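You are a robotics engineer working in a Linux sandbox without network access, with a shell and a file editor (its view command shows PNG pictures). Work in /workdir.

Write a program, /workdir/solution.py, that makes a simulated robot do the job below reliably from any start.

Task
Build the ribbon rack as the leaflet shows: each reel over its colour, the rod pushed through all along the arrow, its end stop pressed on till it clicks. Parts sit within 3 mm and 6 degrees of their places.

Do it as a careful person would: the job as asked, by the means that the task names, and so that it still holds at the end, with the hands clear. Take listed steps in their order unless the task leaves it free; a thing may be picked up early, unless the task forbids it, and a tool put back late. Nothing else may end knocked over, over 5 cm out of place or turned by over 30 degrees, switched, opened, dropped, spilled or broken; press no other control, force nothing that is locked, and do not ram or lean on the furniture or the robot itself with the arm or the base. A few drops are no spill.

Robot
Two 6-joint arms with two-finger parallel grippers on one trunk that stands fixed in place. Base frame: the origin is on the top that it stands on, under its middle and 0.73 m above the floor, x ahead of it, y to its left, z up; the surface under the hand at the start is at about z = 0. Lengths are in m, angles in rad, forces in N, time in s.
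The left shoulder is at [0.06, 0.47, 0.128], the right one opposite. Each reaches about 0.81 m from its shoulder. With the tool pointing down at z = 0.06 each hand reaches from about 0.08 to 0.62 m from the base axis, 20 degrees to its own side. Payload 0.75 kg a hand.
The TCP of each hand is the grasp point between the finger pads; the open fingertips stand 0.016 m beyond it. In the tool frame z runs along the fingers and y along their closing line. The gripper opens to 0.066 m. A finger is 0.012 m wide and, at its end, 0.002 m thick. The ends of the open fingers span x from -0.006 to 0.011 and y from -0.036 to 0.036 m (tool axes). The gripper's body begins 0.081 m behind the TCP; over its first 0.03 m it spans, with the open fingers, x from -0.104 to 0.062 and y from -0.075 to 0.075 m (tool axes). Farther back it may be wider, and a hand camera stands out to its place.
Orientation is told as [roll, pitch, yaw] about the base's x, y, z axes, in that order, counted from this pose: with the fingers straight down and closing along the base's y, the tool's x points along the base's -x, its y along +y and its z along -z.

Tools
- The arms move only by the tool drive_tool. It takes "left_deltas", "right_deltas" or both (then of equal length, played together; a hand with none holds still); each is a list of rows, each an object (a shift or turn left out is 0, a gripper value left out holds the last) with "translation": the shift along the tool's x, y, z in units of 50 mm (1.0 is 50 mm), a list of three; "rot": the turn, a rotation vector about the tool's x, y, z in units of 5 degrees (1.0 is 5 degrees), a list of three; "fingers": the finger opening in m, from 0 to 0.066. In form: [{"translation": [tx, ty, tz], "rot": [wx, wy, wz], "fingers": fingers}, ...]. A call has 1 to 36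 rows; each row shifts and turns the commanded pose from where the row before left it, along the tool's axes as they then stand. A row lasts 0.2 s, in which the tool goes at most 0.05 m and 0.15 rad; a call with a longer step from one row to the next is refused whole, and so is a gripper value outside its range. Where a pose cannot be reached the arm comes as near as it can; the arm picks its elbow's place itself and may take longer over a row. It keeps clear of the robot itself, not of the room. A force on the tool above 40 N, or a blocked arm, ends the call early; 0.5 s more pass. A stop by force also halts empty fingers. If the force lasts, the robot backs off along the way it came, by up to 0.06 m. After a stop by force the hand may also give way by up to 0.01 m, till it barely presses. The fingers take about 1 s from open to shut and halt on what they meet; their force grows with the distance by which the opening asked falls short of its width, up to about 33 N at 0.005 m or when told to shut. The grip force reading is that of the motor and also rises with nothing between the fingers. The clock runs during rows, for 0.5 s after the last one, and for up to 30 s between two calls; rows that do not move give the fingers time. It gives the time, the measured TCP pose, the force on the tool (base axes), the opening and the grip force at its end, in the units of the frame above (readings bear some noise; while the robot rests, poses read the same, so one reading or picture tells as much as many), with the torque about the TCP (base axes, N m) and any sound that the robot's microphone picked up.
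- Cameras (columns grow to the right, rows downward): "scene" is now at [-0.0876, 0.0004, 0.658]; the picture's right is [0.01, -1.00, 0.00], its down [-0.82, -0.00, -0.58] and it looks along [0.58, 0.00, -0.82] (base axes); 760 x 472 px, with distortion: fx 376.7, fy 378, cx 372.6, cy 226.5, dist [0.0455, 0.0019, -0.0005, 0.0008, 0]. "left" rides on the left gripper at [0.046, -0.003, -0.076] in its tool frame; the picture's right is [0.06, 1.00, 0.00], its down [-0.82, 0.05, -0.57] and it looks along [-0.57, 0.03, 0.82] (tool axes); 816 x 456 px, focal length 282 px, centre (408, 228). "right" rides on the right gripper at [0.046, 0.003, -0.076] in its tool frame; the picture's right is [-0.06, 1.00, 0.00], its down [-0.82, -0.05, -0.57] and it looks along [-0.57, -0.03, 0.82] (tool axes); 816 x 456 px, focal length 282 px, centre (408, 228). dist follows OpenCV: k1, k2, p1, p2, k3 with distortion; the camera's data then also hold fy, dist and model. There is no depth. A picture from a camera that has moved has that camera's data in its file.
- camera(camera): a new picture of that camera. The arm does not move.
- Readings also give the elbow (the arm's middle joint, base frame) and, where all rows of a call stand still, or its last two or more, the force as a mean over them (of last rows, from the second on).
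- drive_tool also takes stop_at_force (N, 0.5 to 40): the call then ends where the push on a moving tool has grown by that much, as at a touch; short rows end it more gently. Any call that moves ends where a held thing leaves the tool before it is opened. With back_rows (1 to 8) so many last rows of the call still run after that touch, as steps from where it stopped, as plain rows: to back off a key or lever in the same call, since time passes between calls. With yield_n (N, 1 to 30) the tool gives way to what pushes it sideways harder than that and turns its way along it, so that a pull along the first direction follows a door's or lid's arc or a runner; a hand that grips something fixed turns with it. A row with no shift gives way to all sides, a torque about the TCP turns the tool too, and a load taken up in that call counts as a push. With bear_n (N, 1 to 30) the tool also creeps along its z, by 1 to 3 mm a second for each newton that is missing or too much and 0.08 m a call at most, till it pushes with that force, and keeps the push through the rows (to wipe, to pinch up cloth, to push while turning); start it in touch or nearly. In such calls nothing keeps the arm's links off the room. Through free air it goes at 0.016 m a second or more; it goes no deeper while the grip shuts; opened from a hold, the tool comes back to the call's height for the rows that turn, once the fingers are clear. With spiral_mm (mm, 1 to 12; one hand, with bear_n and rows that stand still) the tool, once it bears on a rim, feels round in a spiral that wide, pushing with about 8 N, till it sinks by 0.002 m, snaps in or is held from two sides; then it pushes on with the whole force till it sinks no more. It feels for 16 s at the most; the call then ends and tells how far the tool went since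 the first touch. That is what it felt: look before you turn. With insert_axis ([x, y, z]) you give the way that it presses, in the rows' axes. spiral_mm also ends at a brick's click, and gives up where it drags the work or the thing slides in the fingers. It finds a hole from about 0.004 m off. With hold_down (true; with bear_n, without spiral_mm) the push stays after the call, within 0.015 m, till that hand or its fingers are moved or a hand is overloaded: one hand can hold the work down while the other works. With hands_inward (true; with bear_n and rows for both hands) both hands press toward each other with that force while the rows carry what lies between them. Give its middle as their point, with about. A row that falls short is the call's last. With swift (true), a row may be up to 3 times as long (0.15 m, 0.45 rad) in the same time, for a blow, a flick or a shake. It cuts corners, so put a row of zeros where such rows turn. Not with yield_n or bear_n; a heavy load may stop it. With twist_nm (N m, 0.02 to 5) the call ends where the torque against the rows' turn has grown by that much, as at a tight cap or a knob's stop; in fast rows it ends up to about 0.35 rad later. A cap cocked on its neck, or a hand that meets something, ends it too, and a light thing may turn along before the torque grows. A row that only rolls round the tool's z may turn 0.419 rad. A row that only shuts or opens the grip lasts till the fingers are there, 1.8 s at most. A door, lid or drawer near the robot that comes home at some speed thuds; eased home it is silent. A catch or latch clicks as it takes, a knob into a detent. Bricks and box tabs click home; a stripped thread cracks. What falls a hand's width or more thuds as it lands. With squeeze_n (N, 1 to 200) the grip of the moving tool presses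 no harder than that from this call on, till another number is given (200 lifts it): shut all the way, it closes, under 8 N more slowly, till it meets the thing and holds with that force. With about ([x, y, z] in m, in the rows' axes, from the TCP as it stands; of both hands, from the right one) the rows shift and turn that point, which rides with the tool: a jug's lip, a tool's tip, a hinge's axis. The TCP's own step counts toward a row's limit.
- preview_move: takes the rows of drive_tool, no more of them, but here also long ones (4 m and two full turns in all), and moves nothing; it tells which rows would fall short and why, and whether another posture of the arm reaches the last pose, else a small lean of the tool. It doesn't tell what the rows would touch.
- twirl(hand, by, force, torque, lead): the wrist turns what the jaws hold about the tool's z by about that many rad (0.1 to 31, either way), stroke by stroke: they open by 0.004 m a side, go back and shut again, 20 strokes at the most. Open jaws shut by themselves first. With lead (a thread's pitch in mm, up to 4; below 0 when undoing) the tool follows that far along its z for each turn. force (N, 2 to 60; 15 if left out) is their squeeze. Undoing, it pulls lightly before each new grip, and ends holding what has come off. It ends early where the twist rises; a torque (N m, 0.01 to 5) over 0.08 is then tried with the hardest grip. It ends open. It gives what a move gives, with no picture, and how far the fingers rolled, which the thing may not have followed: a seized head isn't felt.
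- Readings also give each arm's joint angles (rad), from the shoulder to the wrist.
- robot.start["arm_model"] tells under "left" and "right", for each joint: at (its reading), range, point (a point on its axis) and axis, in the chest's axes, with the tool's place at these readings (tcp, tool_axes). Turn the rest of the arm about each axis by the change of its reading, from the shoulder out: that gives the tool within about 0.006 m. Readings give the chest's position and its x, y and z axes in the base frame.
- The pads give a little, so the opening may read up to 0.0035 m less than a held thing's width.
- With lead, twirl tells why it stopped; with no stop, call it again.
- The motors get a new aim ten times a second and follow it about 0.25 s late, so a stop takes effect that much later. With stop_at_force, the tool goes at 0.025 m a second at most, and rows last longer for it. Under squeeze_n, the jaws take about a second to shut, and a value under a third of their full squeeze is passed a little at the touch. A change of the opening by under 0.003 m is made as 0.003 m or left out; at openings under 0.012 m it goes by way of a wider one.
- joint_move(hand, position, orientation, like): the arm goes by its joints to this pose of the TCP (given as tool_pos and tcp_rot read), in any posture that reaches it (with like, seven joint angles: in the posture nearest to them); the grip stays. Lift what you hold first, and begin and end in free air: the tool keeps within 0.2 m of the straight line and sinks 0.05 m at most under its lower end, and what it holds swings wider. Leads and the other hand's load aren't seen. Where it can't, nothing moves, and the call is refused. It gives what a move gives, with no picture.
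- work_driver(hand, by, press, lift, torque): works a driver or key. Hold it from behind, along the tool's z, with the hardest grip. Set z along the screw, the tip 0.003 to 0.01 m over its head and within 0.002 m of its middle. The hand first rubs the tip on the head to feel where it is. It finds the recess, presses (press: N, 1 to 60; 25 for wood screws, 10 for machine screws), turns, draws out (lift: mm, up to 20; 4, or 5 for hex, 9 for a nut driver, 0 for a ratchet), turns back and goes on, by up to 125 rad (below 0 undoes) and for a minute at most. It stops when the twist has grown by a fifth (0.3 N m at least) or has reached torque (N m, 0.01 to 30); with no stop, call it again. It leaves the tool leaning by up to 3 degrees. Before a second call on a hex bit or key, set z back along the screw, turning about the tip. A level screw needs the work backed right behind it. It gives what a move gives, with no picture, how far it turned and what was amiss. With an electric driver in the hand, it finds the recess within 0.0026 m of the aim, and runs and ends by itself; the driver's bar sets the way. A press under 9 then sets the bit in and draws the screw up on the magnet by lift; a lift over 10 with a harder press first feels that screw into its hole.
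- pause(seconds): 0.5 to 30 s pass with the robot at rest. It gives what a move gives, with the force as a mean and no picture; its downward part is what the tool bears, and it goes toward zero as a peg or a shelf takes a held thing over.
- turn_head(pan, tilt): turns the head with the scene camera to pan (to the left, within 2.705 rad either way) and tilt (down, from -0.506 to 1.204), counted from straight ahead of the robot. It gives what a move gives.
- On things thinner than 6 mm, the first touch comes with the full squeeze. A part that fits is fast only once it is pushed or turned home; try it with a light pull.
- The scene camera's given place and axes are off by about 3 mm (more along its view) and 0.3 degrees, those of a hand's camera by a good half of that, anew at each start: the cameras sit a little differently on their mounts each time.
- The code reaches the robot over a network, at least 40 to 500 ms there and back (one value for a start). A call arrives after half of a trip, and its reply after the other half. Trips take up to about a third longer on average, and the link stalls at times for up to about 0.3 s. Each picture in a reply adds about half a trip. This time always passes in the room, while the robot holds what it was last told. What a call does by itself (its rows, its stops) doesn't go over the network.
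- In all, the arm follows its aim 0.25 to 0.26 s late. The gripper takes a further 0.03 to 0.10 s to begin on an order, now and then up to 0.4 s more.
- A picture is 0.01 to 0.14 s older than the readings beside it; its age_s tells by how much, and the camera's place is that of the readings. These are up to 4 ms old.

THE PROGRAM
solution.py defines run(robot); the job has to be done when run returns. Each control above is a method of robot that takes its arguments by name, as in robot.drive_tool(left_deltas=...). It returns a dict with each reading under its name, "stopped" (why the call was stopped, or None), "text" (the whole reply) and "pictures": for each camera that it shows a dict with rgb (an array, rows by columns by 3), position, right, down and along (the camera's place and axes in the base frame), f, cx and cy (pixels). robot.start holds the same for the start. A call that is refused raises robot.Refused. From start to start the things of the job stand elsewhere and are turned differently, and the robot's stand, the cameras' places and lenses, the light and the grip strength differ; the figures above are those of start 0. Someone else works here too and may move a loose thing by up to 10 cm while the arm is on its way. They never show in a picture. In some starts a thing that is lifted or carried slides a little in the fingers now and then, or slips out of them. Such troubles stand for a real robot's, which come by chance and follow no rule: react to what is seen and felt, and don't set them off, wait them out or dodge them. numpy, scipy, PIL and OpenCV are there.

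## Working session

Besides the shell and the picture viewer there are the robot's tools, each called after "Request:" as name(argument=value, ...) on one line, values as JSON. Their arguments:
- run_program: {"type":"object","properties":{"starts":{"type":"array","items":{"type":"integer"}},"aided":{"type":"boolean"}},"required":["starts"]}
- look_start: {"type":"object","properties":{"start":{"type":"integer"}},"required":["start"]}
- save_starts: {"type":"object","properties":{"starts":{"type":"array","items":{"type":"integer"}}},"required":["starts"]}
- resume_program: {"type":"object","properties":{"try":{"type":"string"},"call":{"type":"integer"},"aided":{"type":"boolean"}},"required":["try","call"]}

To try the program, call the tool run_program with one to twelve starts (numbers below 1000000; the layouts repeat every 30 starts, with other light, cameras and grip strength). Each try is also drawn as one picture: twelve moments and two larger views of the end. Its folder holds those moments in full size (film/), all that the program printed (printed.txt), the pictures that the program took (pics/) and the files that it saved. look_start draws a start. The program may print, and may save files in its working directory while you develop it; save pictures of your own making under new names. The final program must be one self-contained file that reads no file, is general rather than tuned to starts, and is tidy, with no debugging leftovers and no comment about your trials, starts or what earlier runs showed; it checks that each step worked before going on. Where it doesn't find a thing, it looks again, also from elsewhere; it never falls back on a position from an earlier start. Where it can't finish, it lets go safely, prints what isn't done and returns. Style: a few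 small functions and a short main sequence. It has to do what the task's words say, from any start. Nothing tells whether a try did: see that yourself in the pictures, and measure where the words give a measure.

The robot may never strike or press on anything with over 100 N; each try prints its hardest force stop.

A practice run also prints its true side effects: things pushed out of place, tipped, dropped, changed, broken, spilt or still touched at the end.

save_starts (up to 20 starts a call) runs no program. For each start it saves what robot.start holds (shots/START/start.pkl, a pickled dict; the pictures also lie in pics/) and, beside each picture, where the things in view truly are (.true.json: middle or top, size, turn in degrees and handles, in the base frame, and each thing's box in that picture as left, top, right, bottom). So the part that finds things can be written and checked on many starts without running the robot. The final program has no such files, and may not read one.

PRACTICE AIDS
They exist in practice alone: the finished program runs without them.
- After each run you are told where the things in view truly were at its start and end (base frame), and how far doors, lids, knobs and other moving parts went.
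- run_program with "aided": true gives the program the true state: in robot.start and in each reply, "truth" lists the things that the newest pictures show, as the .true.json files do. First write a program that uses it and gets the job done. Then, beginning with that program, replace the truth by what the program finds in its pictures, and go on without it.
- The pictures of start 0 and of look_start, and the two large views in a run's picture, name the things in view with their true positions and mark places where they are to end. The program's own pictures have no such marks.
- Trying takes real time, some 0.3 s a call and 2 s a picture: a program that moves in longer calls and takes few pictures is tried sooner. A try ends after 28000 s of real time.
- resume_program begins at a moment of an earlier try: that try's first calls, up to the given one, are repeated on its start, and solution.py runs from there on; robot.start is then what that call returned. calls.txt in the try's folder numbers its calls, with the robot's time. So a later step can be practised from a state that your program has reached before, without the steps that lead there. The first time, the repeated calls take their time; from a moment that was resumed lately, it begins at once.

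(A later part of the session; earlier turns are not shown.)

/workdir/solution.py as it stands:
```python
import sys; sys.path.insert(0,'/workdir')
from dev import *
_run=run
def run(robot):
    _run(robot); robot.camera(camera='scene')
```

```bash
cd /workdir; cat src/00_head* src/20_models* src/75_rod*
```

```text
"""Builds the ribbon rack: dividers, reels, rod, end stop, guide bar and scale.

Every thing has a small model of convex solids whose outline is fitted to the pictures.
The hands are steered by what their own cameras see of the held part and of its place.
Lengths are in metres, angles in degrees, and poses are 4 x 4 matrices.
"""
from collections import namedtuple

import cv2
import numpy as np
from scipy.optimize import linear_sum_assignment
from scipy.spatial import ConvexHull, Delaunay
from scipy.spatial.transform import Rotation

MM = 0.001


# ---------------------------------------------------------------- poses

def shift(x=0.0, y=0.0, z=0.0):
    pose = np.eye(4)
    pose[:3, 3] = x, y, z
    return pose


def turn(x=0.0, y=0.0, z=0.0):
    pose = np.eye(4)
    pose[:3, :3] = cv2.Rodrigues(np.radians([x, y, z]))[0]
    return pose


def from_twist(twist):
    return shift(*twist[:3]) @ turn(*twist[3:])


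def to_twist(pose):
    return np.r_[pose[:3, 3], Rotation.from_matrix(pose[:3, :3]).as_rotvec(degrees=True)]


def in_metres(twist):
    """A twist given in mm and degrees."""
    return np.multiply(twist, (MM, MM, MM, 1, 1, 1))


def step(x=0.0, y=0.0, z=0.0):
    """A shift given in mm."""
    return shift(x * MM, y * MM, z * MM)


def between(a, b):
    """Shift and turn from pose a to pose b, in the axes of a."""
    return to_twist(inv(a) @ b)


def apply(pose, points):
    return np.asarray(points) @ pose[:3, :3].T + pose[:3, 3]


def heading(pose):
    return np.degrees(np.arctan2(pose[1, 0], pose[0, 0]))


inv, norm = np.linalg.inv, np.linalg.norm


# ---------------------------------------------------------------- the things, in mm and RGB

TABLE, WALNUT, HOLLOW, BEECH = (123, 142, 121), (122, 86, 70), (36, 24, 18), (205, 165, 120)
WHITE, BRASS, STEEL, GREY, BLACK = (205, 198, 192), (205, 160, 60), (205, 207, 212), (130, 130, 138), (48, 48, 50)
RIBBONS = {'purple reel': (140, 85, 160), 'blue reel': (70, 100, 170), 'green reel': (75, 140, 88),
           'yellow reel': (230, 185, 60), 'red reel': (190, 58, 62)}
UNKNOWN = (np.nan,) * 3

DECK, ROW, PITCH, GROOVE, PEGS = 22, 18, 40, -48, ((-115, -28), (115, -28))
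AXLE, FRONT = DECK + 34.7, -31
SLOTS = [PITCH * (i - 2.5) for i in range(6)]
CRADLES = {colour: PITCH * (2 - i) for i, colour in enumerate(RIBBONS)}


def base_shape():
    """x runs along the base to the arrow's end, y from the scale's groove to the reels."""
    face = DECK - 1, DECK + 0.02
    solids = [box((-139.5, 139.5), (-57.8, 57.8), (DECK - 16, DECK), WALNUT), box((-102.2, 102.2), around(GROOVE, 1.85), face, HOLLOW),
              box((125.6, 138), around(ROW, 4.9), face, WHITE),
              prism(2, *face, [(125.6, ROW - 12), (125.6, ROW + 12), (110.2, ROW)], WHITE)]
    solids += [box(around(x, 6.2), around(ROW, 23.3), face, HOLLOW) for x in SLOTS]
    solids += [box(around(x, 11.9), around(ROW + side, 2.9), (DECK, DECK + 5.7), RIBBONS[colour])
               for colour, x in CRADLES.items() for side in (-19, 19)]
    for at in PEGS:
        solids += [disc(2, DECK, DECK + 4, 6.4, BRASS, at, sides=12), disc(2, DECK, DECK + 17, 2.75, BRASS, at, sides=8),
                   disc(2, DECK + 17, DECK + 20.3, 2.75, BRASS, at, upper=1.5, sides=8)]
    return Shape(solids)


def divider_shape():
    corner = [(9 + 14 * np.cos(a), 47 + 14 * np.sin(a)) for a in np.linspace(0, np.pi / 2, 5)]
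    return Shape([prism(0, -6, 6, [(-23, 0), (23, 0)] + corner + [(-y, z) for y, z in corner[::-1]], BEECH),
                  *spots(6, 5.7, (90, 68, 52), (0, 47), sides=12)])


def reel_shape(colour):
    return Shape([disc(0, -12, -10.4, 29, WHITE, sides=32), disc(0, 10.4, 12, 29, WHITE, sides=32),
                  disc(0, -11, 11, 26.8, colour, sides=32), *spots(12, 22, colour), *spots(12.02, 13, WHITE)])


def finger_shapes(colour, *sections):
    """Two tapering fingers; each section is given as (least x, greatest x, inner y, outer y, z)."""
    def piece(side, tip, root):
        ends = [[(x0, y0 * side), (x1, y0 * side), (x1, y1 * side), (x0, y1 * side)] for x0, x1, y0, y1, _ in (tip, root)]
        return prism(2, tip[4], root[4], ends[0], colour, ends[1])
    return {side: Shape([piece(side, *pair) for pair in zip(sections, sections[1:])]) for side in (-1, 1)}


BASE, DIVIDER = base_shape(), divider_shape()
REELS, ANY_REEL = {name: reel_shape(colour) for name, colour in RIBBONS.items()}, reel_shape(UNKNOWN)
ROD = Shape([disc(0, -125.5, -103.5, 10.8, BLACK), disc(0, -103.5, 118, 4.9, STEEL, sides=16),
             disc(0, 118, 125.5, 4.9, STEEL, upper=1.8, sides=16)])
ROD_TIP = Shape([disc(0, -125.5, 70, 4.9, UNKNOWN, sides=16), disc(0, 70, 118, 4.9, STEEL, sides=16),
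                 disc(0, 118, 125.5, 4.9, STEEL, upper=1.8, sides=16)])
STOP = Shape([disc(0, -11, 9, 10.8, BLACK), disc(0, 9, 11, 10.8, BLACK, upper=8.5), disc(0, -11.02, -10.9, 5.2, (5, 5, 5))])
BAR = Shape([box((-125, 125), (-7, 7), (0, 10), BEECH)] + [disc(2, 9.9, 10.02, 3.5, HOLLOW, (x, 0), sides=12) for x, _ in PEGS])
SCALE = Shape([box((-101.6, 101.6), (-1.45, 1.45), (0, 30), (210, 175, 80))])
DIVIDER_TRAY = Shape([box((-130, 130), (-32.2, 32.2), (0, 12.5), GREY)])
REEL_TRAY = Shape([box((-135, 135), (-30, 30), (0, 4.5), GREY)])
ROD_TRAY = Shape([box((-125, 126), (-66, 18), (0, 4.5), (150, 148, 155))]
                 + [box(around(x, 5), around(y, 2.5), (4.5, 29.5), GREY) for x in (-75, 75) for y in (-8.5, 8.5)])
SCALE_TRAY = Shape([box((-60, 60), (-16, 16), (0, 12), GREY)])
LEAFLET = Shape([prism(0, -210, 210, [(0, 0), (4, 0), (141, 269), (137, 269)], (225, 215, 200))])
FINGERTIPS = finger_shapes(BLACK, (-1.85, 8, 0, 1.85, 15.7), (-7.9, 17, 0, 11, -20.3))
FINGER_MASKS = finger_shapes(UNKNOWN, (-3, 9.2, -0.6, 2.8, 17), (-9.5, 18.5, 1.6, 12.5, -20))
FINGER_ROOTS = finger_shapes(UNKNOWN, (-10, 19, 1.6, 13, -18), (-14, 27, 3.8, 19, -44), (-14, 32, 3.8, 24, -45), (-14, 32, 5, 24, -64))
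FINGER_POINTS = np.array([(np.interp(-z, (-15.7, 20, 45), xs), y * np.interp(-z, (-15.7, 20, 45), (1.85, 11, 19)), z)
                          for z in np.arange(15.7, -60, -5) for xs in ((-1.85, -8, -14), (3, 4, 6), (8, 17, 27)) for y in (0, 1)])


def finger_bodies(tool, opening, kinds=(FINGER_MASKS, FINGER_ROOTS)):
    return [Body('finger', shapes[side], tool @ shift(y=side * opening / 2)) for shapes in kinds for side in (-1, 1)]


# ---------------------------------------------------------------- rod and end stop

HEAD, GRIP, TIP, THREAD, HALFWAY = -116, -46, 125.5, 229, 135
ROUND, SHAFT = 21.6, 9.8
ROLLS = 0, -15, 15, -30, 30, -42, 42
STOP_SLIP = 1, 0.2, 1, 0.01, 1, 0.5


def by_ends(hands, base):
    """The hand on the side of the arrow, and the other."""
    return sorted(hands, key=lambda hand: -hand.sign * base.pose[1, 0])


def rod_seat(base):
    return base.pose @ step(2.8, ROW, AXLE - 0.8) @ turn(z=180)


def threaded(base, depth, tip=0, head=6):
    """The rod with its tip so deep behind the first divider's face, and its two ends so much too high (mm)."""
    return rod_seat(base) @ step(TIP + depth - THREAD, 0, tip) @ turn(y=np.degrees((head - tip) / 240)) @ step(-TIP)


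def tips_below(pitch, depth):
    """A leaning grip whose lowest fingertip corner reaches so far (mm) below the part's axis."""
    angle = np.radians(pitch)
    return lean(pitch) @ step(-2, 0, (depth - 6 * abs(np.sin(angle))) / np.cos(angle) - 15.7)


def round_ways(pose, seat, grip, pitches, depths, rolls=ROLLS, seat_rolls=(0,), width=ROUND):
    """Grips across a round part that lies along x; the hand may lean aside by any of the rolls to take it and to put it."""
    return [Way(abs(pitch - pitches[0]) / 8 + (abs(a) + abs(b)) / 10 + (depths[0] - depth) / 2,
                turn(x=b) @ grip @ tips_below(pitch, depth), width, pose @ turn(x=a - b), seat)
            for pitch in pitches for depth in depths for a in rolls for b in seat_rolls]


def threading_ways(hand, base, *choices):
    """Grips on the rod's shaft, dearer where they leave the hand little room at either end of its stroke."""
    ways = round_ways(hand.world.rod.pose, threaded(base, 0), step(GRIP), *choices, (0, -15, 15), SHAFT)
    rooms = [min(hand.margin(threaded(base, depth) @ way.grip) for depth in (-60, HALFWAY)) for way in ways]
    return [way._replace(cost=way.cost + max(10 - room, 0)) for way, room in zip(ways, rooms)]


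def watch_rack(hand, base):
    """Takes a hand to where it sees the arrow's end of the rack from the robot's side."""
    side = -np.sign(base.pose[0, 1])
    poses = [base.pose @ step(x, ROW + 100 * side, 100) @ turn(z=-side * yaw) @ lean(pitch)
             for x, yaw in ((20, 30), (-20, 26), (-60, 22)) for pitch in (45, 35)]
    hand.grip(66)
    hand.fly(max(poses, key=lambda pose: min(hand.margin(hand.raised(pose)), hand.margin(pose), 10)))
    hand.sight(base, FIRST_LOOK)


def look_along(hand, base, depth, low):
    """Holds the tip so far (mm) below the first hole, where the camera sees both between the fingers; else from aside."""
    rod = hand.load
    for aside in (0, 12, -12):
        hand.move(hand.carrying(threaded(base, depth, -low, 6 - low) @ step(y=aside)), pace=0.008)
        try:
            view, rod.shape = hand.sight(base, (10, 7, 8, 1, 1.5, 1.5)), ROD_TIP
        except Lost:
            continue
        seen, rod.shape = hand.measure(view, rod, (0.01, 0.01, 0.01, 0.01, 3, 0.4)), ROD
        shot(hand, view, 'along')  # dev
        keep(hand, view, 'along%d' % CALLS[0])  # dev
        note(' ALONG', between(threaded(base, 0, 0, 0) @ step(TIP), rod.pose @ step(TIP)), (apply(inv(base.pose), rod.pose[:3, 3]) * 1000).round(1), CALLS[0])  # dev
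        if seen:
            return
    raise Lost('the first hole is not found')


def touch_divider(hand, base):
    """Feels for the first divider's face below the hole, which tells how far the rod stands out from the fingers."""
    for depth in range(-24, 36, 4):
        hand.feel(hand.carrying(threaded(base, depth, -14, -8)))
        note(' TRIAL', depth, rod_depth(base, hand.load), hand.force, CALLS[0])  # dev
        if rod_depth(base, hand.load) < depth - 4.5:
            rack_shift(hand.mate, base)
            hand.hold = hand.hold @ step(2 - rod_depth(base, hand.load))
            return
    raise Lost('the first divider is not felt')


def rod_depth(base, rod):
    return THREAD + between(rod_seat(base), rod.pose)[0] / MM


def rack_shift(watcher, base):
    """How far (mm) the rack has been pushed along since this hand last saw it."""
    before = base.pose
    watcher.measure(watcher.picture(), base, (7, 2, 0.01, 0.01, 0.01, 1))
    return -between(before, base.pose)[0] / MM


def push_rod(hand, base, depth, low):
    """Pushes the rod on, its tip aimed so low (mm). It ran freely if it kept up and the other hand saw the rack stay."""
    hand.feel(hand.carrying(threaded(base, depth, -low, 6 - depth / 57)), pace=0.003)
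    pushed = rack_shift(hand.mate, base)
    note(' PUSH', float(depth), pushed, between(rod_seat(base), hand.load.pose), hand.force, CALLS[0])  # dev
    return pushed < 1.7 and rod_depth(base, hand.load) > depth - 15


def enter_rod(hand, base):
    for attempt in range(3):
        look_along(hand, base, -45, 6)
        look_along(hand, base, -30, 14)
        touch_divider(hand, base)
        for _ in range(2):
            look_along(hand, base, -11, 8)
        start, onward = (hand.carrying(threaded(base, depth, 0.5)) for depth in (-9, 0))
        hand.settle(start, onward, (3, 1, 1, 9, 0.6, 0.6), hand.hold @ step(TIP))
        note(' START rod', attempt, between(threaded(base, 0, 0, 0) @ step(TIP), hand.load.pose @ step(TIP)), CALLS[0])  # dev
        if all(push_rod(hand, base, depth, low) for depth, low in ((4, 0), (10, 1), (16, 2))) and rod_depth(base, hand.load) > 10:
            return
        hand.feel(hand.carrying(threaded(base, -30)), pace=0.004)
    raise Trouble('the rod does not find the first hole')


def drive_rod(hand, base, end):
    """Pushes the rod on till it is so deep, or home. Where it catches, it is drawn back and led in lower."""
    rod = hand.load
    for low in range(5, 10):
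        depth, free = rod_depth(base, rod), True
        while free and depth < end:
            depth = min(depth + (18 if depth < THREAD - 25 else 5), end)
            free = push_rod(hand, base, depth, low)
        if free or rod_depth(base, rod) > THREAD - 8:
            hand.feel(hand.carrying(threaded(base, rod_depth(base, rod), 0, 0)))
            return
        push_rod(hand, base, rod_depth(base, rod) - 15, low)
    raise Trouble('the rod does not go through')


def pass_rod(giver, base, rod):
    """Fetches the rod and holds it out over the rack, where the other hand takes it."""
    taker, side = giver.mate, -np.sign(base.pose[0, 1])
    shown = base.pose @ step(30, 60 * side, 135) @ turn(z=180)
    ways = round_ways(rod.pose, shown, step(38) @ turn(z=180), (45,), (10, 7, 4), width=SHAFT)
    make_way(giver)
    pick(giver, rod, ways, 25)
    giver.fly(giver.carrying(shown))
    giver.sight(base, FIRST_LOOK)
    giver.move(giver.carrying(shown), pace=0.008)
    rod.on, rod.loose = base, True
    ways = threading_ways(taker, base, (33, 28, 40), (12,), (0, -15, 15))
    try:
        grasp(taker, rod, best_way(taker, rod, ways), 25, slack=(1, 5, 3, 0.01, 0.01, 2), gap=18)
    finally:
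        rod.on = None
    giver.load = None
    giver.grip(30)
    giver.move(backed(giver.pose, 20), shift(*-0.06 * giver.pose[:3, 2]) @ backed(giver.pose, 20), pace=0.008)
    giver.park()


def thread_rod(hands, kit):
    """Holds the rod by its shaft, where it cannot sag in the fingers, and leads it in till the dividers bear it."""
    (hand, mate), base, rod = by_ends(hands, kit.base), kit.base, kit.rod
    if hand.load is not rod and (mate.load is rod or rod.pose[1, 3] * hand.sign < -0.05):
        pass_rod(mate, base, rod)
    make_way(hand)
    pick(hand, rod, threading_ways(hand, base, (28, 18, 38), (12, 8, 4), ROLLS), 25, peek=-60)
    hand.fly(hand.carrying(threaded(base, -50, 20, 20)))
    watch_rack(mate, base)
    try:
        enter_rod(hand, base)
        drive_rod(hand, base, HALFWAY)
    except Trouble:
        if rod_depth(base, rod) > -10 and hand.holds():
            hand.feel(hand.carrying(threaded(base, -45)), pace=0.004)
        raise
    depth = rod_depth(base, rod)
    let_go(hand, base, 24)
    rod.pose = threaded(base, depth, 0, 0)
    for part in (rod, *kit.reels):
        part.loose = True


def hold_head(hand, base, rod):
    ways = round_ways(rod.pose, rod_seat(base), step(HEAD - 1), (30, 20, 40), (10,), (0,))
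    grasp(hand, rod, best_way(hand, rod, ways), 25, slack=[(x, 0.5, 0.5, 0.01, 0.1, 0.2) for x in (4, 12)])
    rod.loose = True


def push_rod_home(hands, kit):
    (hand, mate), base, rod = by_ends(hands, kit.base), kit.base, kit.rod
    watch_rack(mate, base)
    hold_head(hand, base, rod)
    try:
        drive_rod(hand, base, THREAD + 22)
    finally:
        depth = min(rod_depth(base, rod), THREAD)
        let_go(hand, base, 34)
        rod.pose = threaded(base, depth, 0, 0)
    mate.park()


def lay_in_groove(hand, base, stop):
    """Lays the end stop where either hand can take it."""
    seats = [base.pose @ step(x, GROOVE, DECK + 10.7) @ turn(z=180) for x in (0, 30, -30, 60)]
    seat = max(seats, key=lambda seat: min(h.margin(seat @ lean(20 * -h.sign)) for h in (hand, hand.mate)))
    pick(hand, stop, round_ways(stop.pose, seat, step(), (10, 0, 20, -10, 30), (5.5,), (0,), (0, -15, 15)), 20)
    approach(hand, base, step(z=12) @ seat, STOP_SLIP)
    if not insert(hand, base, step(z=12) @ seat, lambda: lower(hand, seat, 0), (3, 1, 3, 9, 2, 2), STOP_SLIP):
        raise Trouble('the end stop does not come to lie in the groove')
    let_go(hand, base, 28)
    stop.pose, stop.loose = seat, True


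def stop_seat(base):
    return rod_seat(base) @ step(120.5)


def press_together(hands, relaxed, force):
    """The first hand pushes with this force and the second against it. Tells whether something clicked."""
    rows = {}
    for hand, q, sign in zip(hands, relaxed, (1, -1)):
        aims = [hand.forward(a) for a in np.linspace(hand.inverse(hand.aim), q + hand.strain(sign * force), 5)[1:]]
        rows[hand.side + '_deltas'], hand.aim = hand.rows(aims) + [{}], aims[-1]
    reply = hands[0].robot.drive_tool(**rows)
    for hand in hands:
        hand.take(reply)
        hand.aim, hand.goal = hand.reading if reply['stopped'] else hand.aim, hand.reading
    note(' PRESS', norm(force), reply.get('heard'), reply['stopped'], hands[0].force, hands[1].force)  # dev
    return bool(reply.get('heard'))


def press_stop(hand, base, stop):
    """Leads the stop onto the tip and presses, harder and harder, against the hand at the head till it clicks."""
    hands, seat = (hand, hand.mate), stop_seat(base)
    approach(hand, base, seat @ step(45, 0, 5), STOP_SLIP)
    for attempt in range(4):
        hand.move(hand.carrying(seat @ step(32, 0, 12)), pace=0.008)
        view = hand.sight(base)
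        hand.measure(view, stop, STOP_SLIP)
        shot(hand, view, 'before')  # dev
        hand.settle(hand.carrying(seat @ step(22)), hand.carrying(seat), (3, 1, 1, 9, 1.5, 1.5), hand.hold)
        hand.feel(hand.carrying(seat @ step(6)))
        relaxed = [h.inverse(h.aim) for h in hands]
        for force in (6, 11, 16, 20, 24, 28, 33):
            clicked = press_together(hands, relaxed, -force * seat[:3, 0])
            note('   at', between(seat, stop.pose))  # dev
            if clicked or between(seat, stop.pose)[0] > 9 * MM:
                break
        press_together(hands, relaxed, np.zeros(3))
        if clicked:
            return
        hand.feel(hand.carrying(seat @ step(30)), pace=0.004)
    raise Trouble('the end stop does not click')


def set_stop(hands, kit):
    """One hand holds the rod's head while the other presses the end stop on; the first brings it over, if need be."""
    (mate, hand), base, rod, stop = by_ends(hands, kit.base), kit.base, kit.rod, kit.stop
    if mate.load is stop or (stop.on is not base and hand.load is not stop and stop.pose[1, 3] * hand.sign < -0.05):
        lay_in_groove(mate, base, stop)
    make_way(hand)
    seat, depth = stop_seat(base), 8 if stop.on is base else 5.5
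    pick(hand, stop, round_ways(stop.pose, seat, turn(z=180), (30, 20, 40), (depth,), (0, 15, -15)), 20)
    hand.fly(hand.carrying(seat @ step(70, 0, 60)))
    hold_head(mate, base, rod)
    mate.load, rod.on = None, base
    press_stop(hand, base, stop)
    let_go(hand, base, 34)
    stop.pose, stop.loose = seat, True
    withdraw(mate)
```

```bash
cd /workdir; grep -n "SAVED divider_6" runs/061_start103/log.txt; awk '/SAVED divider_6 /{f=1} f' runs/061_start103/log.txt | head -60 | cut -c1-260; cat dry.py; cat res.py
```

```text
from dev import *
import dev, os
from t12 import truth
OUT=[]
dev.note=lambda *a: OUT.append(a)
dev.keep=dev.shot=dev.save=lambda *a,**k: None
dev.SAG=dev.SAG*0; dev.PLAY=dev.PLAY*0
Arm.play_out=dev._play
class Fake:
    class Refused(Exception): pass
    def __init__(s, start): s.start=start; s.r={k:v for k,v in start.items()}; s.r['stopped']=None; s.r['text']=''; s.hands={}; s.worst={}; s.rows=0; s.info={}
    def put(s, side, P):
        s.r[side+'_tool_pos']=P[:3,3].tolist(); s.r[side+'_tcp_rot']=Rotation.from_matrix(P[:3,:3]@DOWN[:3,:3].T).as_euler('xyz').tolist()
    def joint_move(s, hand, position, orientation, like=None): s.put(hand, shift(*position)@DOWN); return dict(s.r)
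    def preview_move(s, **k): return {'text':''}
    def low(s,k,v,info=''):
        if v<s.worst.get(k,99): s.worst[k]=v; s.info[(id(s.worst),k)]=info
    def drive_tool(s, **k):
        s.r['heard']='click' if len(k)>1 else None
        for side in ('left','right'):
            h=s.hands[side]; P=tool_of(s.r,side)
            for row in k.get(side+'_deltas',[]):
                s.rows+=1
                if 'fingers' in row:
                    if row['fingers']>0: s.r[side+'_gripper_width']=row['fingers']
                    else: s.r[side+'_gripper_width']=(WIDTH[0]-1)*MM
                if 'rot' in row:
                    assert norm(row['translation'])<=1 and norm(row['rot'])*5<=8.59, row
                    P=P@from_twist(np.r_[np.array(row['translation'])*.05, np.array(row['rot'])*5])
                    pts=apply(P,HAND_BULK); s.low('room',h.room(P),'%s q%s z%.0f'%(side[0],h.inverse(P).round().astype(int).tolist(),P[2,3]/MM)); s.low('self',h.clearance(apply(P,HAND_CORNERS))); s.low('elbow',95-h.sign*(h.elbow(P)-h.shoulder)[1]/MM,side[0])
                    if h.load: pts=np.vstack([pts,apply(P,np.linspace(0,apply(h.hold,h.load.shape.corners[::5]),8).reshape(-1,3))])
                    s.low('free',h.world.free_space(pts)/MM)
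                    body=apply(P,HAND_BULK[HAND_BULK[:,2]<0])
                    d,n=min((b.distance(body),b.name) for b in h.world if b is not h.world.leaflet and b is not h.load and norm(b.pose[:3,3]-P[:3,3])<.25 or b is h.world.base); s.low('body',d/MM,'%s %s lean%.0f z%.0f'%(side[0],n,np.degrees(np.arccos(min(-P[2,2],1))),P[2,3]/MM))
                    m=apply(tool_of(s.r,h.mate.side),HAND_BULK); s.low('mate',norm(m[:,None]-apply(P,HAND_BULK),axis=2).min()/MM)
            s.put(side,P)
        return dict(s.r)
dev.touch_divider=lambda hand,base: hand.feel(hand.carrying(threaded(base,5,-14,-8)))
WIDTH=[0]
_grasp=dev.grasp
def grasp(hand,part,way,*a,**k): WIDTH[0]=way.width; _grasp(hand,part,way,*a,**k)
dev.grasp=grasp
Hand.sight=lambda self,*a,**k: None
Hand.measure=lambda self,*a,**k: True
class V:
    def without(s,o): return s
Hand.picture=lambda self: V()
def world(s):
    st=pickle.load(open(f'shots/{s}/start.pkl','rb')); T=things({'truth':truth(s)})
    K=Kit(); W=true_world({'truth':truth(s)})
    for b,n in ((K.base,'base'),(K.bar,'bar'),(K.dividers[0].on,'divider tray'),(K.rod.on,'rod tray'),(K.scale.on,'scale tray'),(K.reels[0].on,'reel tray')):
        move_bodies(K.split(b)[0],np.eye(4),to_twist(W[n].pose))
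    for r,n in zip(K.reels,RIBBONS): r.name,r.shape,r.pose=n,REELS[n],W[n].pose
    ok=K.locate(Overview(st['pictures']['scene']),K.leaflet)
    return st,K
if __name__=='__main__':
  for s in map(int,sys.argv[1:]):
    try: st,K=world(s)
    except KeyError as e: print(s,'no truth',e); continue
    R=Fake(st); hands=[Hand(R,side,K) for side in ('left','right')]; hands[0].mate,hands[1].mate=hands[::-1]; R.hands={h.side:h for h in hands}
    for h in hands: h.jump(h.home)
    groups={}; t0=time.time()
    S=steps(K)
    if os.environ.get('LAST'): S=S[-2:]
    for name,task,*needs in S:
        R.worst=groups.setdefault('div' if 'divider' in name else 'reel' if 'reel' in name else name.split()[0][:5],{})
        try: task(hands,K,*needs)
        except Trouble as e: print(s,name,'TROUBLE',e); break
    R.worst=groups.setdefault('end',{}); finish(R,hands)
    lim=dict(room=5,self=3,free=20,body=12,mate=40,elbow=20)
    print(s,'leaf %.2f %.2f %.0f wall %.2f %.2f'%(*K.leaflet.pose[:2,3],heading(K.leaflet.pose),*K.sides),'rows',R.rows,'|',' '.join(f'{g}:'+','.join(f'{k}={v:.0f}({R.info[(id(w),k)]})' for k,v in w.items() if v<lim[k]) for g,w in groups.items() if any(v<lim[k] for k,v in w.items())),'| fly',sum(a[0]=='  FLY' for a in OUT),'%.0fs'%(time.time()-t0),flush=True)
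    if os.environ.get('V'):
        for a in OUT:
            if a[0] in ('  FLY',' WAY','PLAN'): print(*[round(x,1) if isinstance(x,float) else x for x in a])
    OUT.clear()
"""res.py run:state:i:j ... -> solution.py that resumes whichever state fits the start's time"""
import sys, re
T=[]
for a in sys.argv[1:]:
    run,state,i,j=a.split(':')
    l=[x for x in open(f'/workdir/runs/{run}/log.txt') if x.startswith('SAVED '+state.replace('_',' ')+' after')][0].split()
    T.append((float(l[-1]),f'/workdir/runs/{run}/{state}.state',int(i),int(j))); print(run,state,'call',l[-3])
open('/workdir/solution.py','w').write(f'''import sys; sys.path.insert(0,'/workdir')
from dev import *
def run(robot):
    _, path, i, j = min({T!r}, key=lambda t: abs(t[0]-robot.start['time']))
    robot = Counted(robot)
    kit, hands = load(path, robot)
    for name,*r in steps(kit)[i:j]: persist(robot,hands,kit,name,*r)
    finish(robot, hands); robot.camera(camera='scene')
''')
```

```bash
cd /workdir; cat src/10_shapes* src/30_vision*; cat dev.py
```

```text
# ---------------------------------------------------------------- shapes

class Shape:
    """Convex solids, each given in mm as (first end polygon, second end polygon, colour)."""

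    def __init__(self, solids):
        normals, offsets, ends, faces, owners, starts = [], [], [], [], [], []
        for index, (a, b, _) in enumerate(solids):
            a, b = np.array(a) * MM, np.array(b) * MM
            a2, b2, first, count = np.roll(a, -1, 0), np.roll(b, -1, 0), len(normals), len(a)
            normal = np.vstack([np.cross(b2 - a, b - a2), np.cross(a, a2).sum(0), np.cross(b, b2).sum(0)])
            normal /= norm(normal, axis=1, keepdims=True)
            on_face = np.vstack([a, a[0], b[0]])
            normal *= np.sign(((on_face - (a + b).mean(0) / 2) * normal).sum(1))[:, None]
            starts.append(first)
            normals += list(normal)
            offsets += list((normal * on_face).sum(1))
            for i in range(count):
                ends += [(a[i], b[i]), (a[i], a2[i]), (b[i], b2[i])]
                faces += [(first + i, first + other) for other in ((i - 1) % count, count, count + 1)]
                owners += [index] * 3
        self.normals, self.offsets, self.starts = np.float32(normals), np.float32(offsets), starts
        self.ends, self.faces, self.owners = np.array(ends), np.array(faces), np.array(owners)
        self.colours = np.array([solid[2] for solid in solids], float)
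        self.corners = self.ends[:, 0]
        self.radius = norm(self.ends, axis=2).max()

    def silhouette(self, eye):
        facing = self.normals @ eye > self.offsets
        rim = facing[self.faces[:, 0]] != facing[self.faces[:, 1]]
        return self.ends[rim], self.owners[rim]

    def cast(self, eye, rays):
        """Depth of the first solid on each ray, its index and the index of its face."""
        depth, (solid, face) = np.full(len(rays), np.inf), np.zeros((2, len(rays)), int)
        near = norm(np.cross(rays, eye), axis=1) < self.radius * norm(rays, axis=1)
        slope = np.float32(rays[near]) @ self.normals.T + np.float32(1e-12)
        cut = np.float32(self.offsets - self.normals @ eye) / slope
        enter = np.maximum.reduceat(np.where(slope < 0, cut, -np.inf), self.starts, axis=1)
        leave = np.minimum.reduceat(np.where(slope > 0, cut, np.inf), self.starts, axis=1)
        enter[(enter >= leave) | (enter < 0)] = np.inf
        depth[near], solid[near] = enter.min(1), enter.argmin(1)
        face[near] = abs(cut - depth[near, None]).argmin(1)
        return depth, solid, face


def prism(axis, low, high, polygon, colour, upper=None):
    ends = (polygon, low), (polygon if upper is None else upper, high)
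    return (*(np.insert(np.array(p, float), axis, at, axis=1) for p, at in ends), colour)


def box(x, y, z, colour):
    return prism(2, *z, [(x[0], y[0]), (x[1], y[0]), (x[1], y[1]), (x[0], y[1])], colour)


def disc(axis, low, high, radius, colour, at=(0, 0), upper=None, sides=20):
    angles = np.arange(sides) * 2 * np.pi / sides
    ring = np.c_[np.cos(angles), np.sin(angles)] * (1 + 3.3 / sides ** 2)
    return prism(axis, low, high, ring * radius + at, colour, ring * (upper or radius) + at)


def spots(half, radius, colour, at=(0, 0), sides=20):
    """Round marks on the two faces of a part that is twice so thick along x."""
    return [disc(0, *around(side * half, 0.02), radius, colour, at, sides=sides) for side in (-1, 1)]


def around(middle, half):
    return middle - half, middle + half


class Body:
    """A shape at a pose, and the body that it rests on: itself where that is the table, none where it is in a hand.

    The pose of a loose body is known only roughly, so it is no landmark. A missing one has to be searched for.
    """
    loose = missing = False

    def __init__(self, name, shape, pose, on=None):
        self.name, self.shape, self.pose, self.on = name, shape, pose, on or self

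    def distance(self, points):
        """About how far the nearest of these points is from the body."""
        beyond = apply(inv(self.pose), points) @ self.shape.normals.T - self.shape.offsets
        return np.maximum.reduceat(beyond, self.shape.starts, axis=1).min()


# ---------------------------------------------------------------- fitting outlines to pictures

SHADE = 0.45


def tone(rgb):
    """Log brightness and log chroma: their steps do not depend on exposure or colour cast."""
    r, g, b = np.moveaxis(np.log(rgb + 10.0), -1, 0)
    return np.stack([(r + g + b) * 0.15, r - g, (r + g) * 0.4 - b * 0.8], -1)


class View:
    """A picture without lens distortion, and the pose of its camera."""

    def __init__(self, picture):
        rgb, self.f = picture['rgb'], picture['f']
        self.centre = np.array([picture['cx'], picture['cy']]) - 0.5
        if 'dist' in picture:
            lens, plain = (np.array([[self.f, 0, self.centre[0]], [0, fy, self.centre[1]], [0, 0, 1]])
                           for fy in (picture['fy'], self.f))
            rgb = cv2.undistort(rgb, lens, np.array(picture['dist']), None, plain)
        self.rgb = cv2.GaussianBlur(np.float32(rgb), (0, 0), 0.7)
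        self.size = np.array(rgb.shape[1::-1])
        self.pose = shift(*picture['position'])
        axes = np.c_[picture['right'], picture['down'], picture['along']]
        self.pose[:3, :3] = Rotation.from_matrix(axes).as_matrix()
        self.slopes = None

    def project(self, points):
        local = apply(inv(self.pose), points)
        return self.centre + self.f * local[..., :2] / np.maximum(local[..., 2:], 0.005), local[..., 2]

    def rays(self, pixels):
        return np.c_[(pixels - self.centre) / self.f, np.ones(len(pixels))] @ self.pose[:3, :3].T

    def on_level(self, pixels, height):
        rays, eye = self.rays(pixels), self.pose[:3, 3]
        return eye + rays * ((height - eye[2]) / np.minimum(rays[:, 2:], -1e-3))

    def sample(self, pixels):
        return cv2.remap(self.rgb, np.float32(pixels), None, cv2.INTER_LINEAR, borderMode=cv2.BORDER_REPLICATE)

    def cast(self, bodies, pixels):
        """Depth, body index, solid index, colour and how much darker it may look, as the models give them at these pixels."""
        rays, count = self.rays(pixels), len(pixels)
        depth, body, solid = np.full(count, np.inf), np.full(count, -1), np.zeros(count, int)
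        colour, shade = np.tile(np.array(TABLE, float), (count, 1)), np.zeros(count)
        for index, b in enumerate(bodies):
            d, s, face = b.shape.cast(apply(inv(b.pose), self.pose[:3, 3]), rays @ b.pose[:3, :3])
            hit = d < depth
            depth[hit], body[hit], solid[hit], colour[hit] = d[hit], index, s[hit], b.shape.colours[s[hit]]
            shade[hit] = SHADE * (1 - np.maximum(b.shape.normals[face[hit]] @ b.pose[2, :3], 0))
        return depth, body, solid, colour, shade


class Outline:
    """Points on the visible outlines of some bodies, with the step in tone that each should show."""

    def __init__(self, view, bodies, others, spacing):
        ends, owners = [], []
        for index, b in enumerate(bodies):
            e, s = b.shape.silhouette(apply(inv(b.pose), view.pose[:3, 3]))
            ends.append(apply(b.pose, e))
            owners.append(np.c_[np.full(len(s), index), s])
        ends, owners = np.vstack(ends), np.vstack(owners)
        pixels, depth = view.project(ends)
        depth = np.maximum(depth, 0.02)
        run = pixels[:, 1] - pixels[:, 0]
        length = np.minimum(norm(run, axis=1), 2000) + 1e-6
        total = np.cumsum(length)
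        along = np.arange(spacing / 2, total[-1], spacing)
        edge = np.searchsorted(total, along)
        part = 1 - (total[edge] - along) / length[edge]
        part = part * depth[edge, 0] / (part * depth[edge, 0] + (1 - part) * depth[edge, 1])
        points = ends[edge, 0] + part[:, None] * (ends[edge, 1] - ends[edge, 0])
        pixels, depth = view.project(points)
        keep = (depth > 0.02) & (pixels > 3).all(1) & (pixels < view.size - 4).all(1)
        points, pixels, depth, edge = points[keep], pixels[keep], depth[keep], edge[keep]
        run = view.project(points + 1e-3 * (ends[edge, 1] - ends[edge, 0]))[0] - pixels
        normals = np.c_[run[:, 1], -run[:, 0]] / (norm(run, axis=1, keepdims=True) + 1e-12)
        sides = [view.cast(bodies + others, pixels + side * normals) for side in (-1.0, 1.0)]
        own = [(body == owners[edge, 0]) & (solid == owners[edge, 1]) for _, body, solid, *_ in sides]
        behind = np.where(own[0], sides[1][0], sides[0][0]) > depth - 2 * MM
        steps = tone(sides[1][3]) - tone(sides[0][3])
        keep = (own[0] != own[1]) & behind & (norm(steps, axis=1) > 0.1)
        self.points, self.normals, self.steps = points[keep], normals[keep], steps[keep]
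        self.leeway = np.c_[-sides[1][4], sides[0][4]][keep]

    def likeness(self, seen):
        """Size of each step seen (points along the last axis but one), of the step wanted, and how alike they are."""
        wanted = np.broadcast_to(np.float32(self.steps), seen.shape).copy()
        wanted[..., 0] = np.clip(seen[..., 0], *(self.steps[:, :1] + self.leeway).T)
        size, least = (np.sqrt(np.einsum('...i,...i', a, a)) + 1e-6 for a in (seen, wanted))
        return size, np.maximum(least, 0.2), np.maximum(np.einsum('...i,...i', seen, wanted) / size / least, 0)

    def responses(self, view, reach):
        """How well each place along each point's normal looks like its edge."""
        offsets = np.arange(-reach - 2, reach + 3)
        across = view.project(self.points)[0][:, None] + offsets[:, None] * self.normals[:, None]
        tangents = (self.normals[:, ::-1] * (1.3, -1.3))[:, None]
        rgb = sum(view.sample(across + k * tangents) for k in (-1, 0, 1)) / 3
        tones = tone(rgb)
        size, wanted, likeness = self.likeness((tones[:, 4:] - tones[:, :-4]).swapaxes(0, 1))
        brighter = np.where(self.steps[:, :1, None] > 0, rgb[:, 4:] - rgb[:, :-4], rgb[:, :-4] - rgb[:, 4:]).min(2) > 30
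        burnt = brighter & (np.maximum(rgb[:, 4:], rgb[:, :-4]).max(2) > 245)
        strength = np.maximum((np.minimum(size / np.minimum(0.5 * wanted, 0.3), 1) * likeness ** 1.5).T, 0.7 * burnt)
        slope = norm(rgb[:, 3:-1] - rgb[:, 1:-3], axis=2)
        before, here, after = slope[:, :-2], slope[:, 1:-1], slope[:, 2:]
        peak = (here >= before) & (here > after)
        fraction = 0.5 * (before - after) / np.minimum(before - 2 * here + after, -1e-6)
        return offsets[3:-3] + np.clip(fraction, -0.5, 0.5), strength[:, 1:-1] * peak

    def matches(self, view, within=1.3):
        """For each point, from 0 to 1, how clearly its edge lies where the model has it."""
        if not len(self.points):
            return np.zeros(0)
        offsets, strength = self.responses(view, 4)
        return (strength * (abs(offsets) < within)).max(1)


def pixel_rates(view, points, pivot):
    """Motion of the points' pixels for each unit of a twist about the pivot."""
    rates = []
    for axis, unit in enumerate([1e-5] * 3 + [0.01] * 3):
        motion = pivot @ from_twist(np.eye(6)[axis] * unit) @ inv(pivot)
        rates.append((view.project(apply(motion, points))[0] - view.project(points)[0]) / unit)
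    return np.stack(rates, -1)


def move_bodies(bodies, pivot, twist):
    motion = pivot @ from_twist(twist) @ inv(pivot)
    for b in bodies:
        b.pose = motion @ b.pose
    return motion


def refine(view, bodies, others, pivot, slack, reaches, twist=None, spacing=4):
    """Moves the bodies as one onto their edges in the picture; returns the twist about the pivot."""
    twist = np.zeros(6) if twist is None else twist
    prior = 1 / np.square(slack)
    for reach in reaches:
        outline = Outline(view, bodies, others, spacing)
        if len(outline.points) < 8:
            break
        offsets, strength = outline.responses(view, int(2 * reach) + 2)
        rates = np.einsum('ni,nij->nj', outline.normals, pixel_rates(view, outline.points, pivot @ from_twist(twist)))
        step, rows = np.zeros(6), np.arange(len(rates))
        for width in np.geomspace(reach, max(reach / 3, 0.6), 5):
            miss = offsets - (rates @ step)[:, None]
            weight = strength ** 2 / (1 + (miss / width) ** 2) ** 2
            best = weight.argmax(1)
            weighted = rates.T * weight[rows, best] / (0.5 + width ** 2)
            step = np.linalg.solve(weighted @ rates + np.diag(prior), weighted @ offsets[rows, best] - prior * twist)
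        move_bodies(bodies, pivot @ from_twist(twist), step)
        twist = to_twist(from_twist(twist) @ from_twist(step))
    return twist


def coarse_scores(view, outline, pivot, twists):
    """How well the outline lies on the picture's edges after each of many twists."""
    if view.slopes is None:
        tones = np.float32(tone(cv2.GaussianBlur(view.rgb, (0, 0), 1.6)))
        view.slopes = [cv2.Sobel(tones, cv2.CV_32F, dx, 1 - dx, scale=0.55) for dx in (1, 0)]
    local = apply(inv(pivot), outline.points)
    turned = np.einsum('kij,nj->kni', Rotation.from_rotvec(twists[:, 3:], degrees=True).as_matrix(), local)
    pixels = np.float32(view.project(apply(pivot, turned + twists[:, None, :3]))[0])
    slope = sum(cv2.remap(s, pixels, None, cv2.INTER_LINEAR) * np.float32(n)[:, None]
                for s, n in zip(view.slopes, outline.normals.T))
    size, wanted, likeness = outline.likeness(slope)
    return (np.minimum(size * likeness / np.minimum(0.5 * wanted, 0.3), 1) * likeness ** 2).mean(1)


def agreement(view, bodies, others):
    """Share of the bodies' outline that the picture bears out, and the number of points that it rests on."""
    matches = Outline(view, bodies, others, 3).matches(view)
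    return (matches.mean() if len(matches) > 7 else 0.0), len(matches)


def fit(view, bodies, others, pivot, slack, wide=True):
    """Fits the bodies within about twice the slack (three shifts, three turns about the pivot)."""
    slack, poses, seeds = np.array(slack, float), [b.pose for b in bodies], [np.zeros(6)]
    if wide:
        seeds += likely_twists(view, bodies, others, pivot, slack)
    results = []
    for seed in seeds:
        move_bodies(bodies, pivot, seed)
        twist = refine(view, bodies, others, pivot, slack, (5, 3, 1.5), seed)
        share, count = agreement(view, bodies, others)
        results.append((share * (1 - 0.01 * np.sum(np.square(twist / slack))), share, count, twist))
        for b, pose in zip(bodies, poses):
            b.pose = pose
    _, share, count, twist = max(results, key=lambda result: result[0])
    move_bodies(bodies, pivot, twist)
    return share, count, twist


def likely_twists(view, bodies, others, pivot, slack, wanted=3):
    """Starting points for a fit, from a random search that narrows round its best finds."""
    outline, random = Outline(view, bodies, others, 4), np.random.default_rng(0)
    if len(outline.points) < 8:
        return []
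    pick = random.permutation(len(outline.points))[:160]
    vars(outline).update({name: values[pick] for name, values in vars(outline).items()})
    twists = random.normal(size=(3000, 6)) * slack
    for spread in (0.3, 0.15, 0.08, 0):
        scores = coarse_scores(view, outline, pivot, twists) - 0.002 * np.square(twists / slack).sum(1)
        best = twists[np.argsort(-scores)[:40]]
        twists = np.vstack([best, np.repeat(best, 25, 0) + random.normal(size=(1000, 6)) * slack * spread])
    rates, found = pixel_rates(view, outline.points, pivot), []
    for twist in best:
        if all(norm(rates @ (twist - other), axis=1).mean() > 5 for other in found):
            found.append(twist)
    return found[:wanted]
import glob, pickle, time, json, sys
for _f in sorted(glob.glob('/workdir/src/*.py')):
    exec(compile(open(_f).read(), _f, 'exec'), globals())
np.set_printoptions(precision=3, suppress=True, linewidth=170)
from mont import mont
def things(r):
    T = {}
    for t in r['truth']: T.setdefault(t['name'], []).append(t)
    return T
def flat(t): return shift(*t['centre'][:2]) @ turn(z=t['yaw'])
def tool_of(r, h):
    P = shift(*r[h+'_tool_pos']); P[:3,:3] = Rotation.from_euler('xyz', r[h+'_tcp_rot']).as_matrix() @ np.diag([-1.,1,-1]); return P
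def mmdeg(t): return np.r_[t[:3]*1000, t[3:]].round(2)
def draw(view, bodies, others=(), s=1, spacing=3, raw=None):
    a = cv2.resize(np.uint8(view.rgb if raw is None else raw)[..., ::-1], None, fx=s, fy=s, interpolation=cv2.INTER_CUBIC)
    o = Outline(view, list(bodies), list(others), spacing); m = o.matches(view)
    for p, k in zip(view.project(o.points)[0], m):
        cv2.circle(a, tuple(np.int32(((p+.5)*s-.5)*16)), 10 if s > 1 else 6, (0, 255, 0) if k > .5 else (0, 255, 255) if k > .2 else (0, 0, 255), -1, cv2.LINE_AA, 4)
    return a
def snap(robot, state, cam, name):
    c = robot.camera(camera=cam)
    pickle.dump({'pic': c['pictures'][cam], 'truth': c.get('truth'), 'r': {k: v for k, v in state.items() if k not in ('pictures',)}, 'cam': cam}, open('%s.pkl' % name, 'wb'))
    return c
def P(xyz, yaw=0, pitch=0, roll=0): return shift(*xyz) @ turn(z=yaw) @ turn(y=pitch) @ turn(x=roll) @ DOWN
def note(*a):
    out=[]
    for x in a:
        if isinstance(x, np.ndarray) and x.shape == (6,): out.append('['+' '.join('%.1f' % v for v in mmdeg(x))+']')
        elif isinstance(x, (float, np.floating)): out.append('%.2f' % x)
        else: out.append(str(x))
    with open('log.txt', 'a') as f: print(*out, file=f)
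COUNT=[0]
def shot(hand, view, name, bodies=None, s=1):
    bodies = bodies or [b for b in hand.world if norm(b.pose[:3,3]-hand.pose[:3,3])<.2+b.shape.radius]
    cv2.imwrite('d%03d_%s.jpg' % (COUNT[0], name), draw(view, bodies, hand.clutter(bodies), s=s)); note('  [d%03d_%s call %d]' % (COUNT[0], name, CALLS[0])); COUNT[0]+=1
def true_world(start):
    T = things(start); W = {}
    W['base'] = Body('base', BASE, flat(T['rack base'][0]))
    c = np.array([t['centre'] for t in T['divider']]); m = c.mean(0); d = c[-1]-c[0]; yaw = np.degrees(np.arctan2(d[1], d[0]))
    W['divider tray'] = Body('divider tray', DIVIDER_TRAY, shift(*m[:2]) @ turn(z=yaw))
    for i in range(6): W['divider%d' % i] = Body('divider%d' % i, DIVIDER, W['divider tray'].pose @ shift((2.5-i)*.044, 0, .006))
    c = {k: np.array(T[k.replace(' reel',' ribbon reel')][0]['centre']) for k in RIBBONS}; yaw = T['red ribbon reel'][0]['yaw']-90
    W['reel tray'] = Body('reel tray', REEL_TRAY, shift(*np.mean(list(c.values()), 0)[:2]) @ turn(z=yaw))
    for k in RIBBONS: W[k] = Body(k, REELS[k], shift(*c[k]) @ turn(z=yaw))
    t = T['reel rod'][0]; W['rod tray'] = Body('rod tray', ROD_TRAY, flat(t) @ turn(z=90)); W['rod'] = Body('rod', ROD, W['rod tray'].pose @ shift(z=.025))
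    W['stop'] = Body('stop', STOP, W['rod tray'].pose @ shift(0, -.051, .016))
    W['bar'] = Body('bar', BAR, flat(T['guide bar'][0]))
    W['scale tray'] = Body('scale tray', SCALE_TRAY, flat(T['brass inch scale'][0])); W['scale'] = Body('scale', SCALE, W['scale tray'].pose @ shift(z=.004))
    for k, b in W.items():
        if k.startswith('divider'): b.on = W['divider tray']
        if k in RIBBONS: b.on = W['reel tray']
        if k in ('rod', 'stop'): b.on = W['rod tray']
        if k == 'scale': b.on = W['scale tray']
    return W
LOG=[]
_take=Arm.take
def take(self, reply):
    _take(self, reply)
_play=Arm.play_out
def play_out(self, aims):
    try: _play(self, aims)
    finally:
        LOG.append(dict(side=self.side, t=self.reply['time'], aim=self.inverse(aims[-1]), q=self.joints, f=self.force, m=np.array(self.reply[self.side+'_torque']), n=len(aims)))
        if len(LOG) % 10 == 0: pickle.dump(LOG, open('log.pkl', 'wb'))
Arm.play_out=play_out
def truth_of(robot, name, near, cam='scene'):
    T = things(robot.camera(camera=cam)).get(name, [])
    return min(T, key=lambda t: norm(np.array(t['centre'])-near)) if T else None

CALLS=[0]
class Counted:
    def __init__(self, robot): self.r = robot; self.start = robot.start; self.Refused = robot.Refused
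    def __getattr__(self, name):
        f = getattr(self.r, name)
        def g(**k):
            CALLS[0] += 1
            r = f(**k)
            if r.get('truth'):
                with open('truths.jsonl', 'a') as o: print(json.dumps([CALLS[0], k.get('camera'), r.get('time'), r['truth']], default=str), file=o)
            if r.get('heard'): note('   HEARD', CALLS[0], r['heard'])
            if r.get('stopped'): note('   STOPPED', CALLS[0], r['stopped'])
            return r
        return g
def begin(robot):
    W = true_world(robot.start); world = list(W.values())
    hands = [Hand(robot, side, world) for side in ('left', 'right')]
    hands[0].mate, hands[1].mate = hands[::-1]
    for a in hands:
        p = [.3, .4*a.sign, .26]
        a.take(robot.joint_move(hand=a.side, position=p, orientation=[0, 0, 0])); a.aim = P(p)
        a.calibrate()
    return W, hands
def save(name, W, hands):
    r = hands[0].robot
    for h in hands: h.robot = None
    pickle.dump((W, hands, CALLS[0]), open(name.replace(' ', '_') + '.state', 'wb'))
    for h in hands: h.robot = r
    note('SAVED', name, 'after call', CALLS[0], 'time', max(h.reply['time'] for h in hands))
def load(path, robot):
    W, hands, CALLS[0] = pickle.load(open(path, 'rb'))
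    for h in hands: h.robot = robot
    if not hasattr(W, 'leaflet'):
        import t31
        W.leaflet = Body('leaflet', LEAFLET, np.eye(4)); W.append(W.leaflet); W.locate(t31.scene(path.split('/')[-2]), W.leaflet)
        W.parts = [*W.dividers, *W.reels, W.rod, W.stop, W.bar, W.scale]
        for r in W.reels: r.name += ' reel'
        for h in hands: h.way = None
    for h in hands:
        if not hasattr(h, 'trim'): h.trim = np.array([h.sag, h.sag])
    hands[0].mate, hands[1].mate = hands[::-1]
    return W, hands

SIGHTS=[]
_sight=Hand.sight
def sight(self, support, *a, **k):
    v=_sight(self, support, *a, **k)
    SIGHTS.append((self.side, support.name, self.reading, self.pose, self.load and self.load.name)); pickle.dump(SIGHTS, open('sights.pkl','wb'))
    return v
Hand.sight=sight
def keep(hand, view, name):
    r=hand.robot; hand.robot=hand.mate.robot=None; sl=view.slopes; view.slopes=None; rgb=view.rgb; view.rgb=np.float16(rgb)
    pickle.dump((hand, view), open(name+'.view','wb')); hand.robot=hand.mate.robot=r; view.slopes=sl; view.rgb=rgb
def reshape(W):
    for k, b in W.items():
        b.shape = DIVIDER if k[:-1] == 'divider' else REELS[k] if k in REELS else globals()[k.upper().replace(' ', '_')]
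def true_in(robot, name, frame, cam):
    T = things(robot.camera(camera=cam)); t = T.get(name, [None])[0]
    if t: return (apply(inv(frame), t['centre'])*1000).round(1).tolist(), t.get('yaw'), t.get('tilt'), t.get('foot_top_z'), T.get('rack base', [{}])[0].get('centre')
def overview(view, kit):
    cv2.imwrite('d%03d_scene.jpg' % COUNT[0], draw(view, list(kit), [], s=2)); note('  [d%03d_scene call %d]' % (COUNT[0], CALLS[0])); COUNT[0]+=1
```

```bash
cd /workdir; grep -n "SAVED" runs/061_start103/log.txt | tail -8; awk '/SAVED divider 6 after/{f=1} f' runs/061_start103/log.txt | head -70 | cut -c1-300; cat runs/061_start103/printed.txt | tail
```

```text
131:SAVED divider 3 after call 128 time 263.40
196:SAVED divider 4 after call 197 time 393.50
235:SAVED divider 5 after call 233 time 464.60
272:SAVED divider 6 after call 269 time 550.10
286:SAVED divider 6 trouble1 after call 278 time 575.90
316:SAVED divider 6 trouble2 after call 315 time 635.50
346:SAVED divider 6 trouble3 after call 351 time 687.30
376:SAVED divider 6 trouble4 after call 387 time 735.80
SAVED divider 6 after call 269 time 550.10
PLAN divider [('left', 2, -100)]
 WAY left 2.02 2.00 0.00 12 [-6.0, 9.0, 133.0, -19.0, 75.0, 161.0] [-67.0, 38.0, 86.0, 49.0, 57.0, -106.0]
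  sight left divider tray 0.64 253 [-2.9 -9.1 4.9 2.6 -3.5 -0.9]
time: 575.9
left_tool_pos: [0.1798, 0.3981, 0.097]
left_tcp_rot: [-0.038, -0.695, -2.731]
left_contact_force: [1.6, 0.1, 5.9]
left_torque: [-0.1, 0.31, 0.0]
left_gripper_width: 0.0358
left_finger_force: 0.1
left_joint angles: [0.117, -0.183, 0.0, 2.412, 0.291, 1.553, -2.733]
left_elbow: [0.064, 0.46
TROUBLE divider 6 the left arm was stopped: out of reach
SAVED divider 6 trouble1 after call 278 time 575.90
   find base 1118 0.89 0.65 0.88 0.89
   find divider tray 802 0.91 0.80 0.81 0.81
   find reel tray 950 0.74 0.44 0.42 0.43
   find rod tray 791 0.92 0.80 0.92 0.80
   find guide bar 381 0.91 0.82 0.87 0.91
   find scale holder 236 0.78 0.78 0.78 0.78
  [d027_scene call 288]
PLAN divider [('left', -1, -100)]
 refused -0.81
 refused -0.81
 refused -3.74
 refused -3.74
 refused -6.19
 refused -6.19
 refused -7.02
 refused -7.02
 refused -7.74
 refused -7.74
 refused -8.75
 refused -11.02
 refused -11.02
 refused -12.46
 refused -12.46
 refused -14.08
 refused -14.08
 refused -14.08
 refused -14.08
 refused -14.46
TROUBLE divider 6 the left arm finds no way to reach the divider and its place
SAVED divider 6 trouble2 after call 315 time 635.50
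   find base 1114 0.89 0.65 0.89 0.88
   find divider tray 813 0.91 0.80 0.81 0.80
   find reel tray 948 0.74 0.44 0.43 0.44
   find rod tray 791 0.92 0.80 0.93 0.93
   find guide bar 381 0.91 0.87 0.82 0.91
   find scale holder 240 0.78 0.78 0.78 0.78
  [d028_scene call 324]
PLAN divider [('left', -1, -100)]
 refused -0.86
 refused -0.86
 refused -3.80
 refused -3.80
 refused -6.25
 refused -6.25
 refused -7.08
 refused -7.08
 refused -7.80
 refused -7.80
 refused -8.77
 refused -11.08
 refused -11.08
 refused -12.52
 refused -12.52
 refused -14.13
 refused -14.13
divider 6: the left arm was stopped: out of reach
divider 6: the left arm finds no way to reach the divider and its place
divider 6: the left arm finds no way to reach the divider and its place
divider 6: the left arm finds no way to reach the divider and its place
divider 6: the left arm finds no way to reach the divider and its place
Not done: divider 6, purple reel, blue reel, green reel, yellow reel, red reel, threading the rod, pushing the rod home, end stop, guide bar, scale (gave up after 5 attempts).
```

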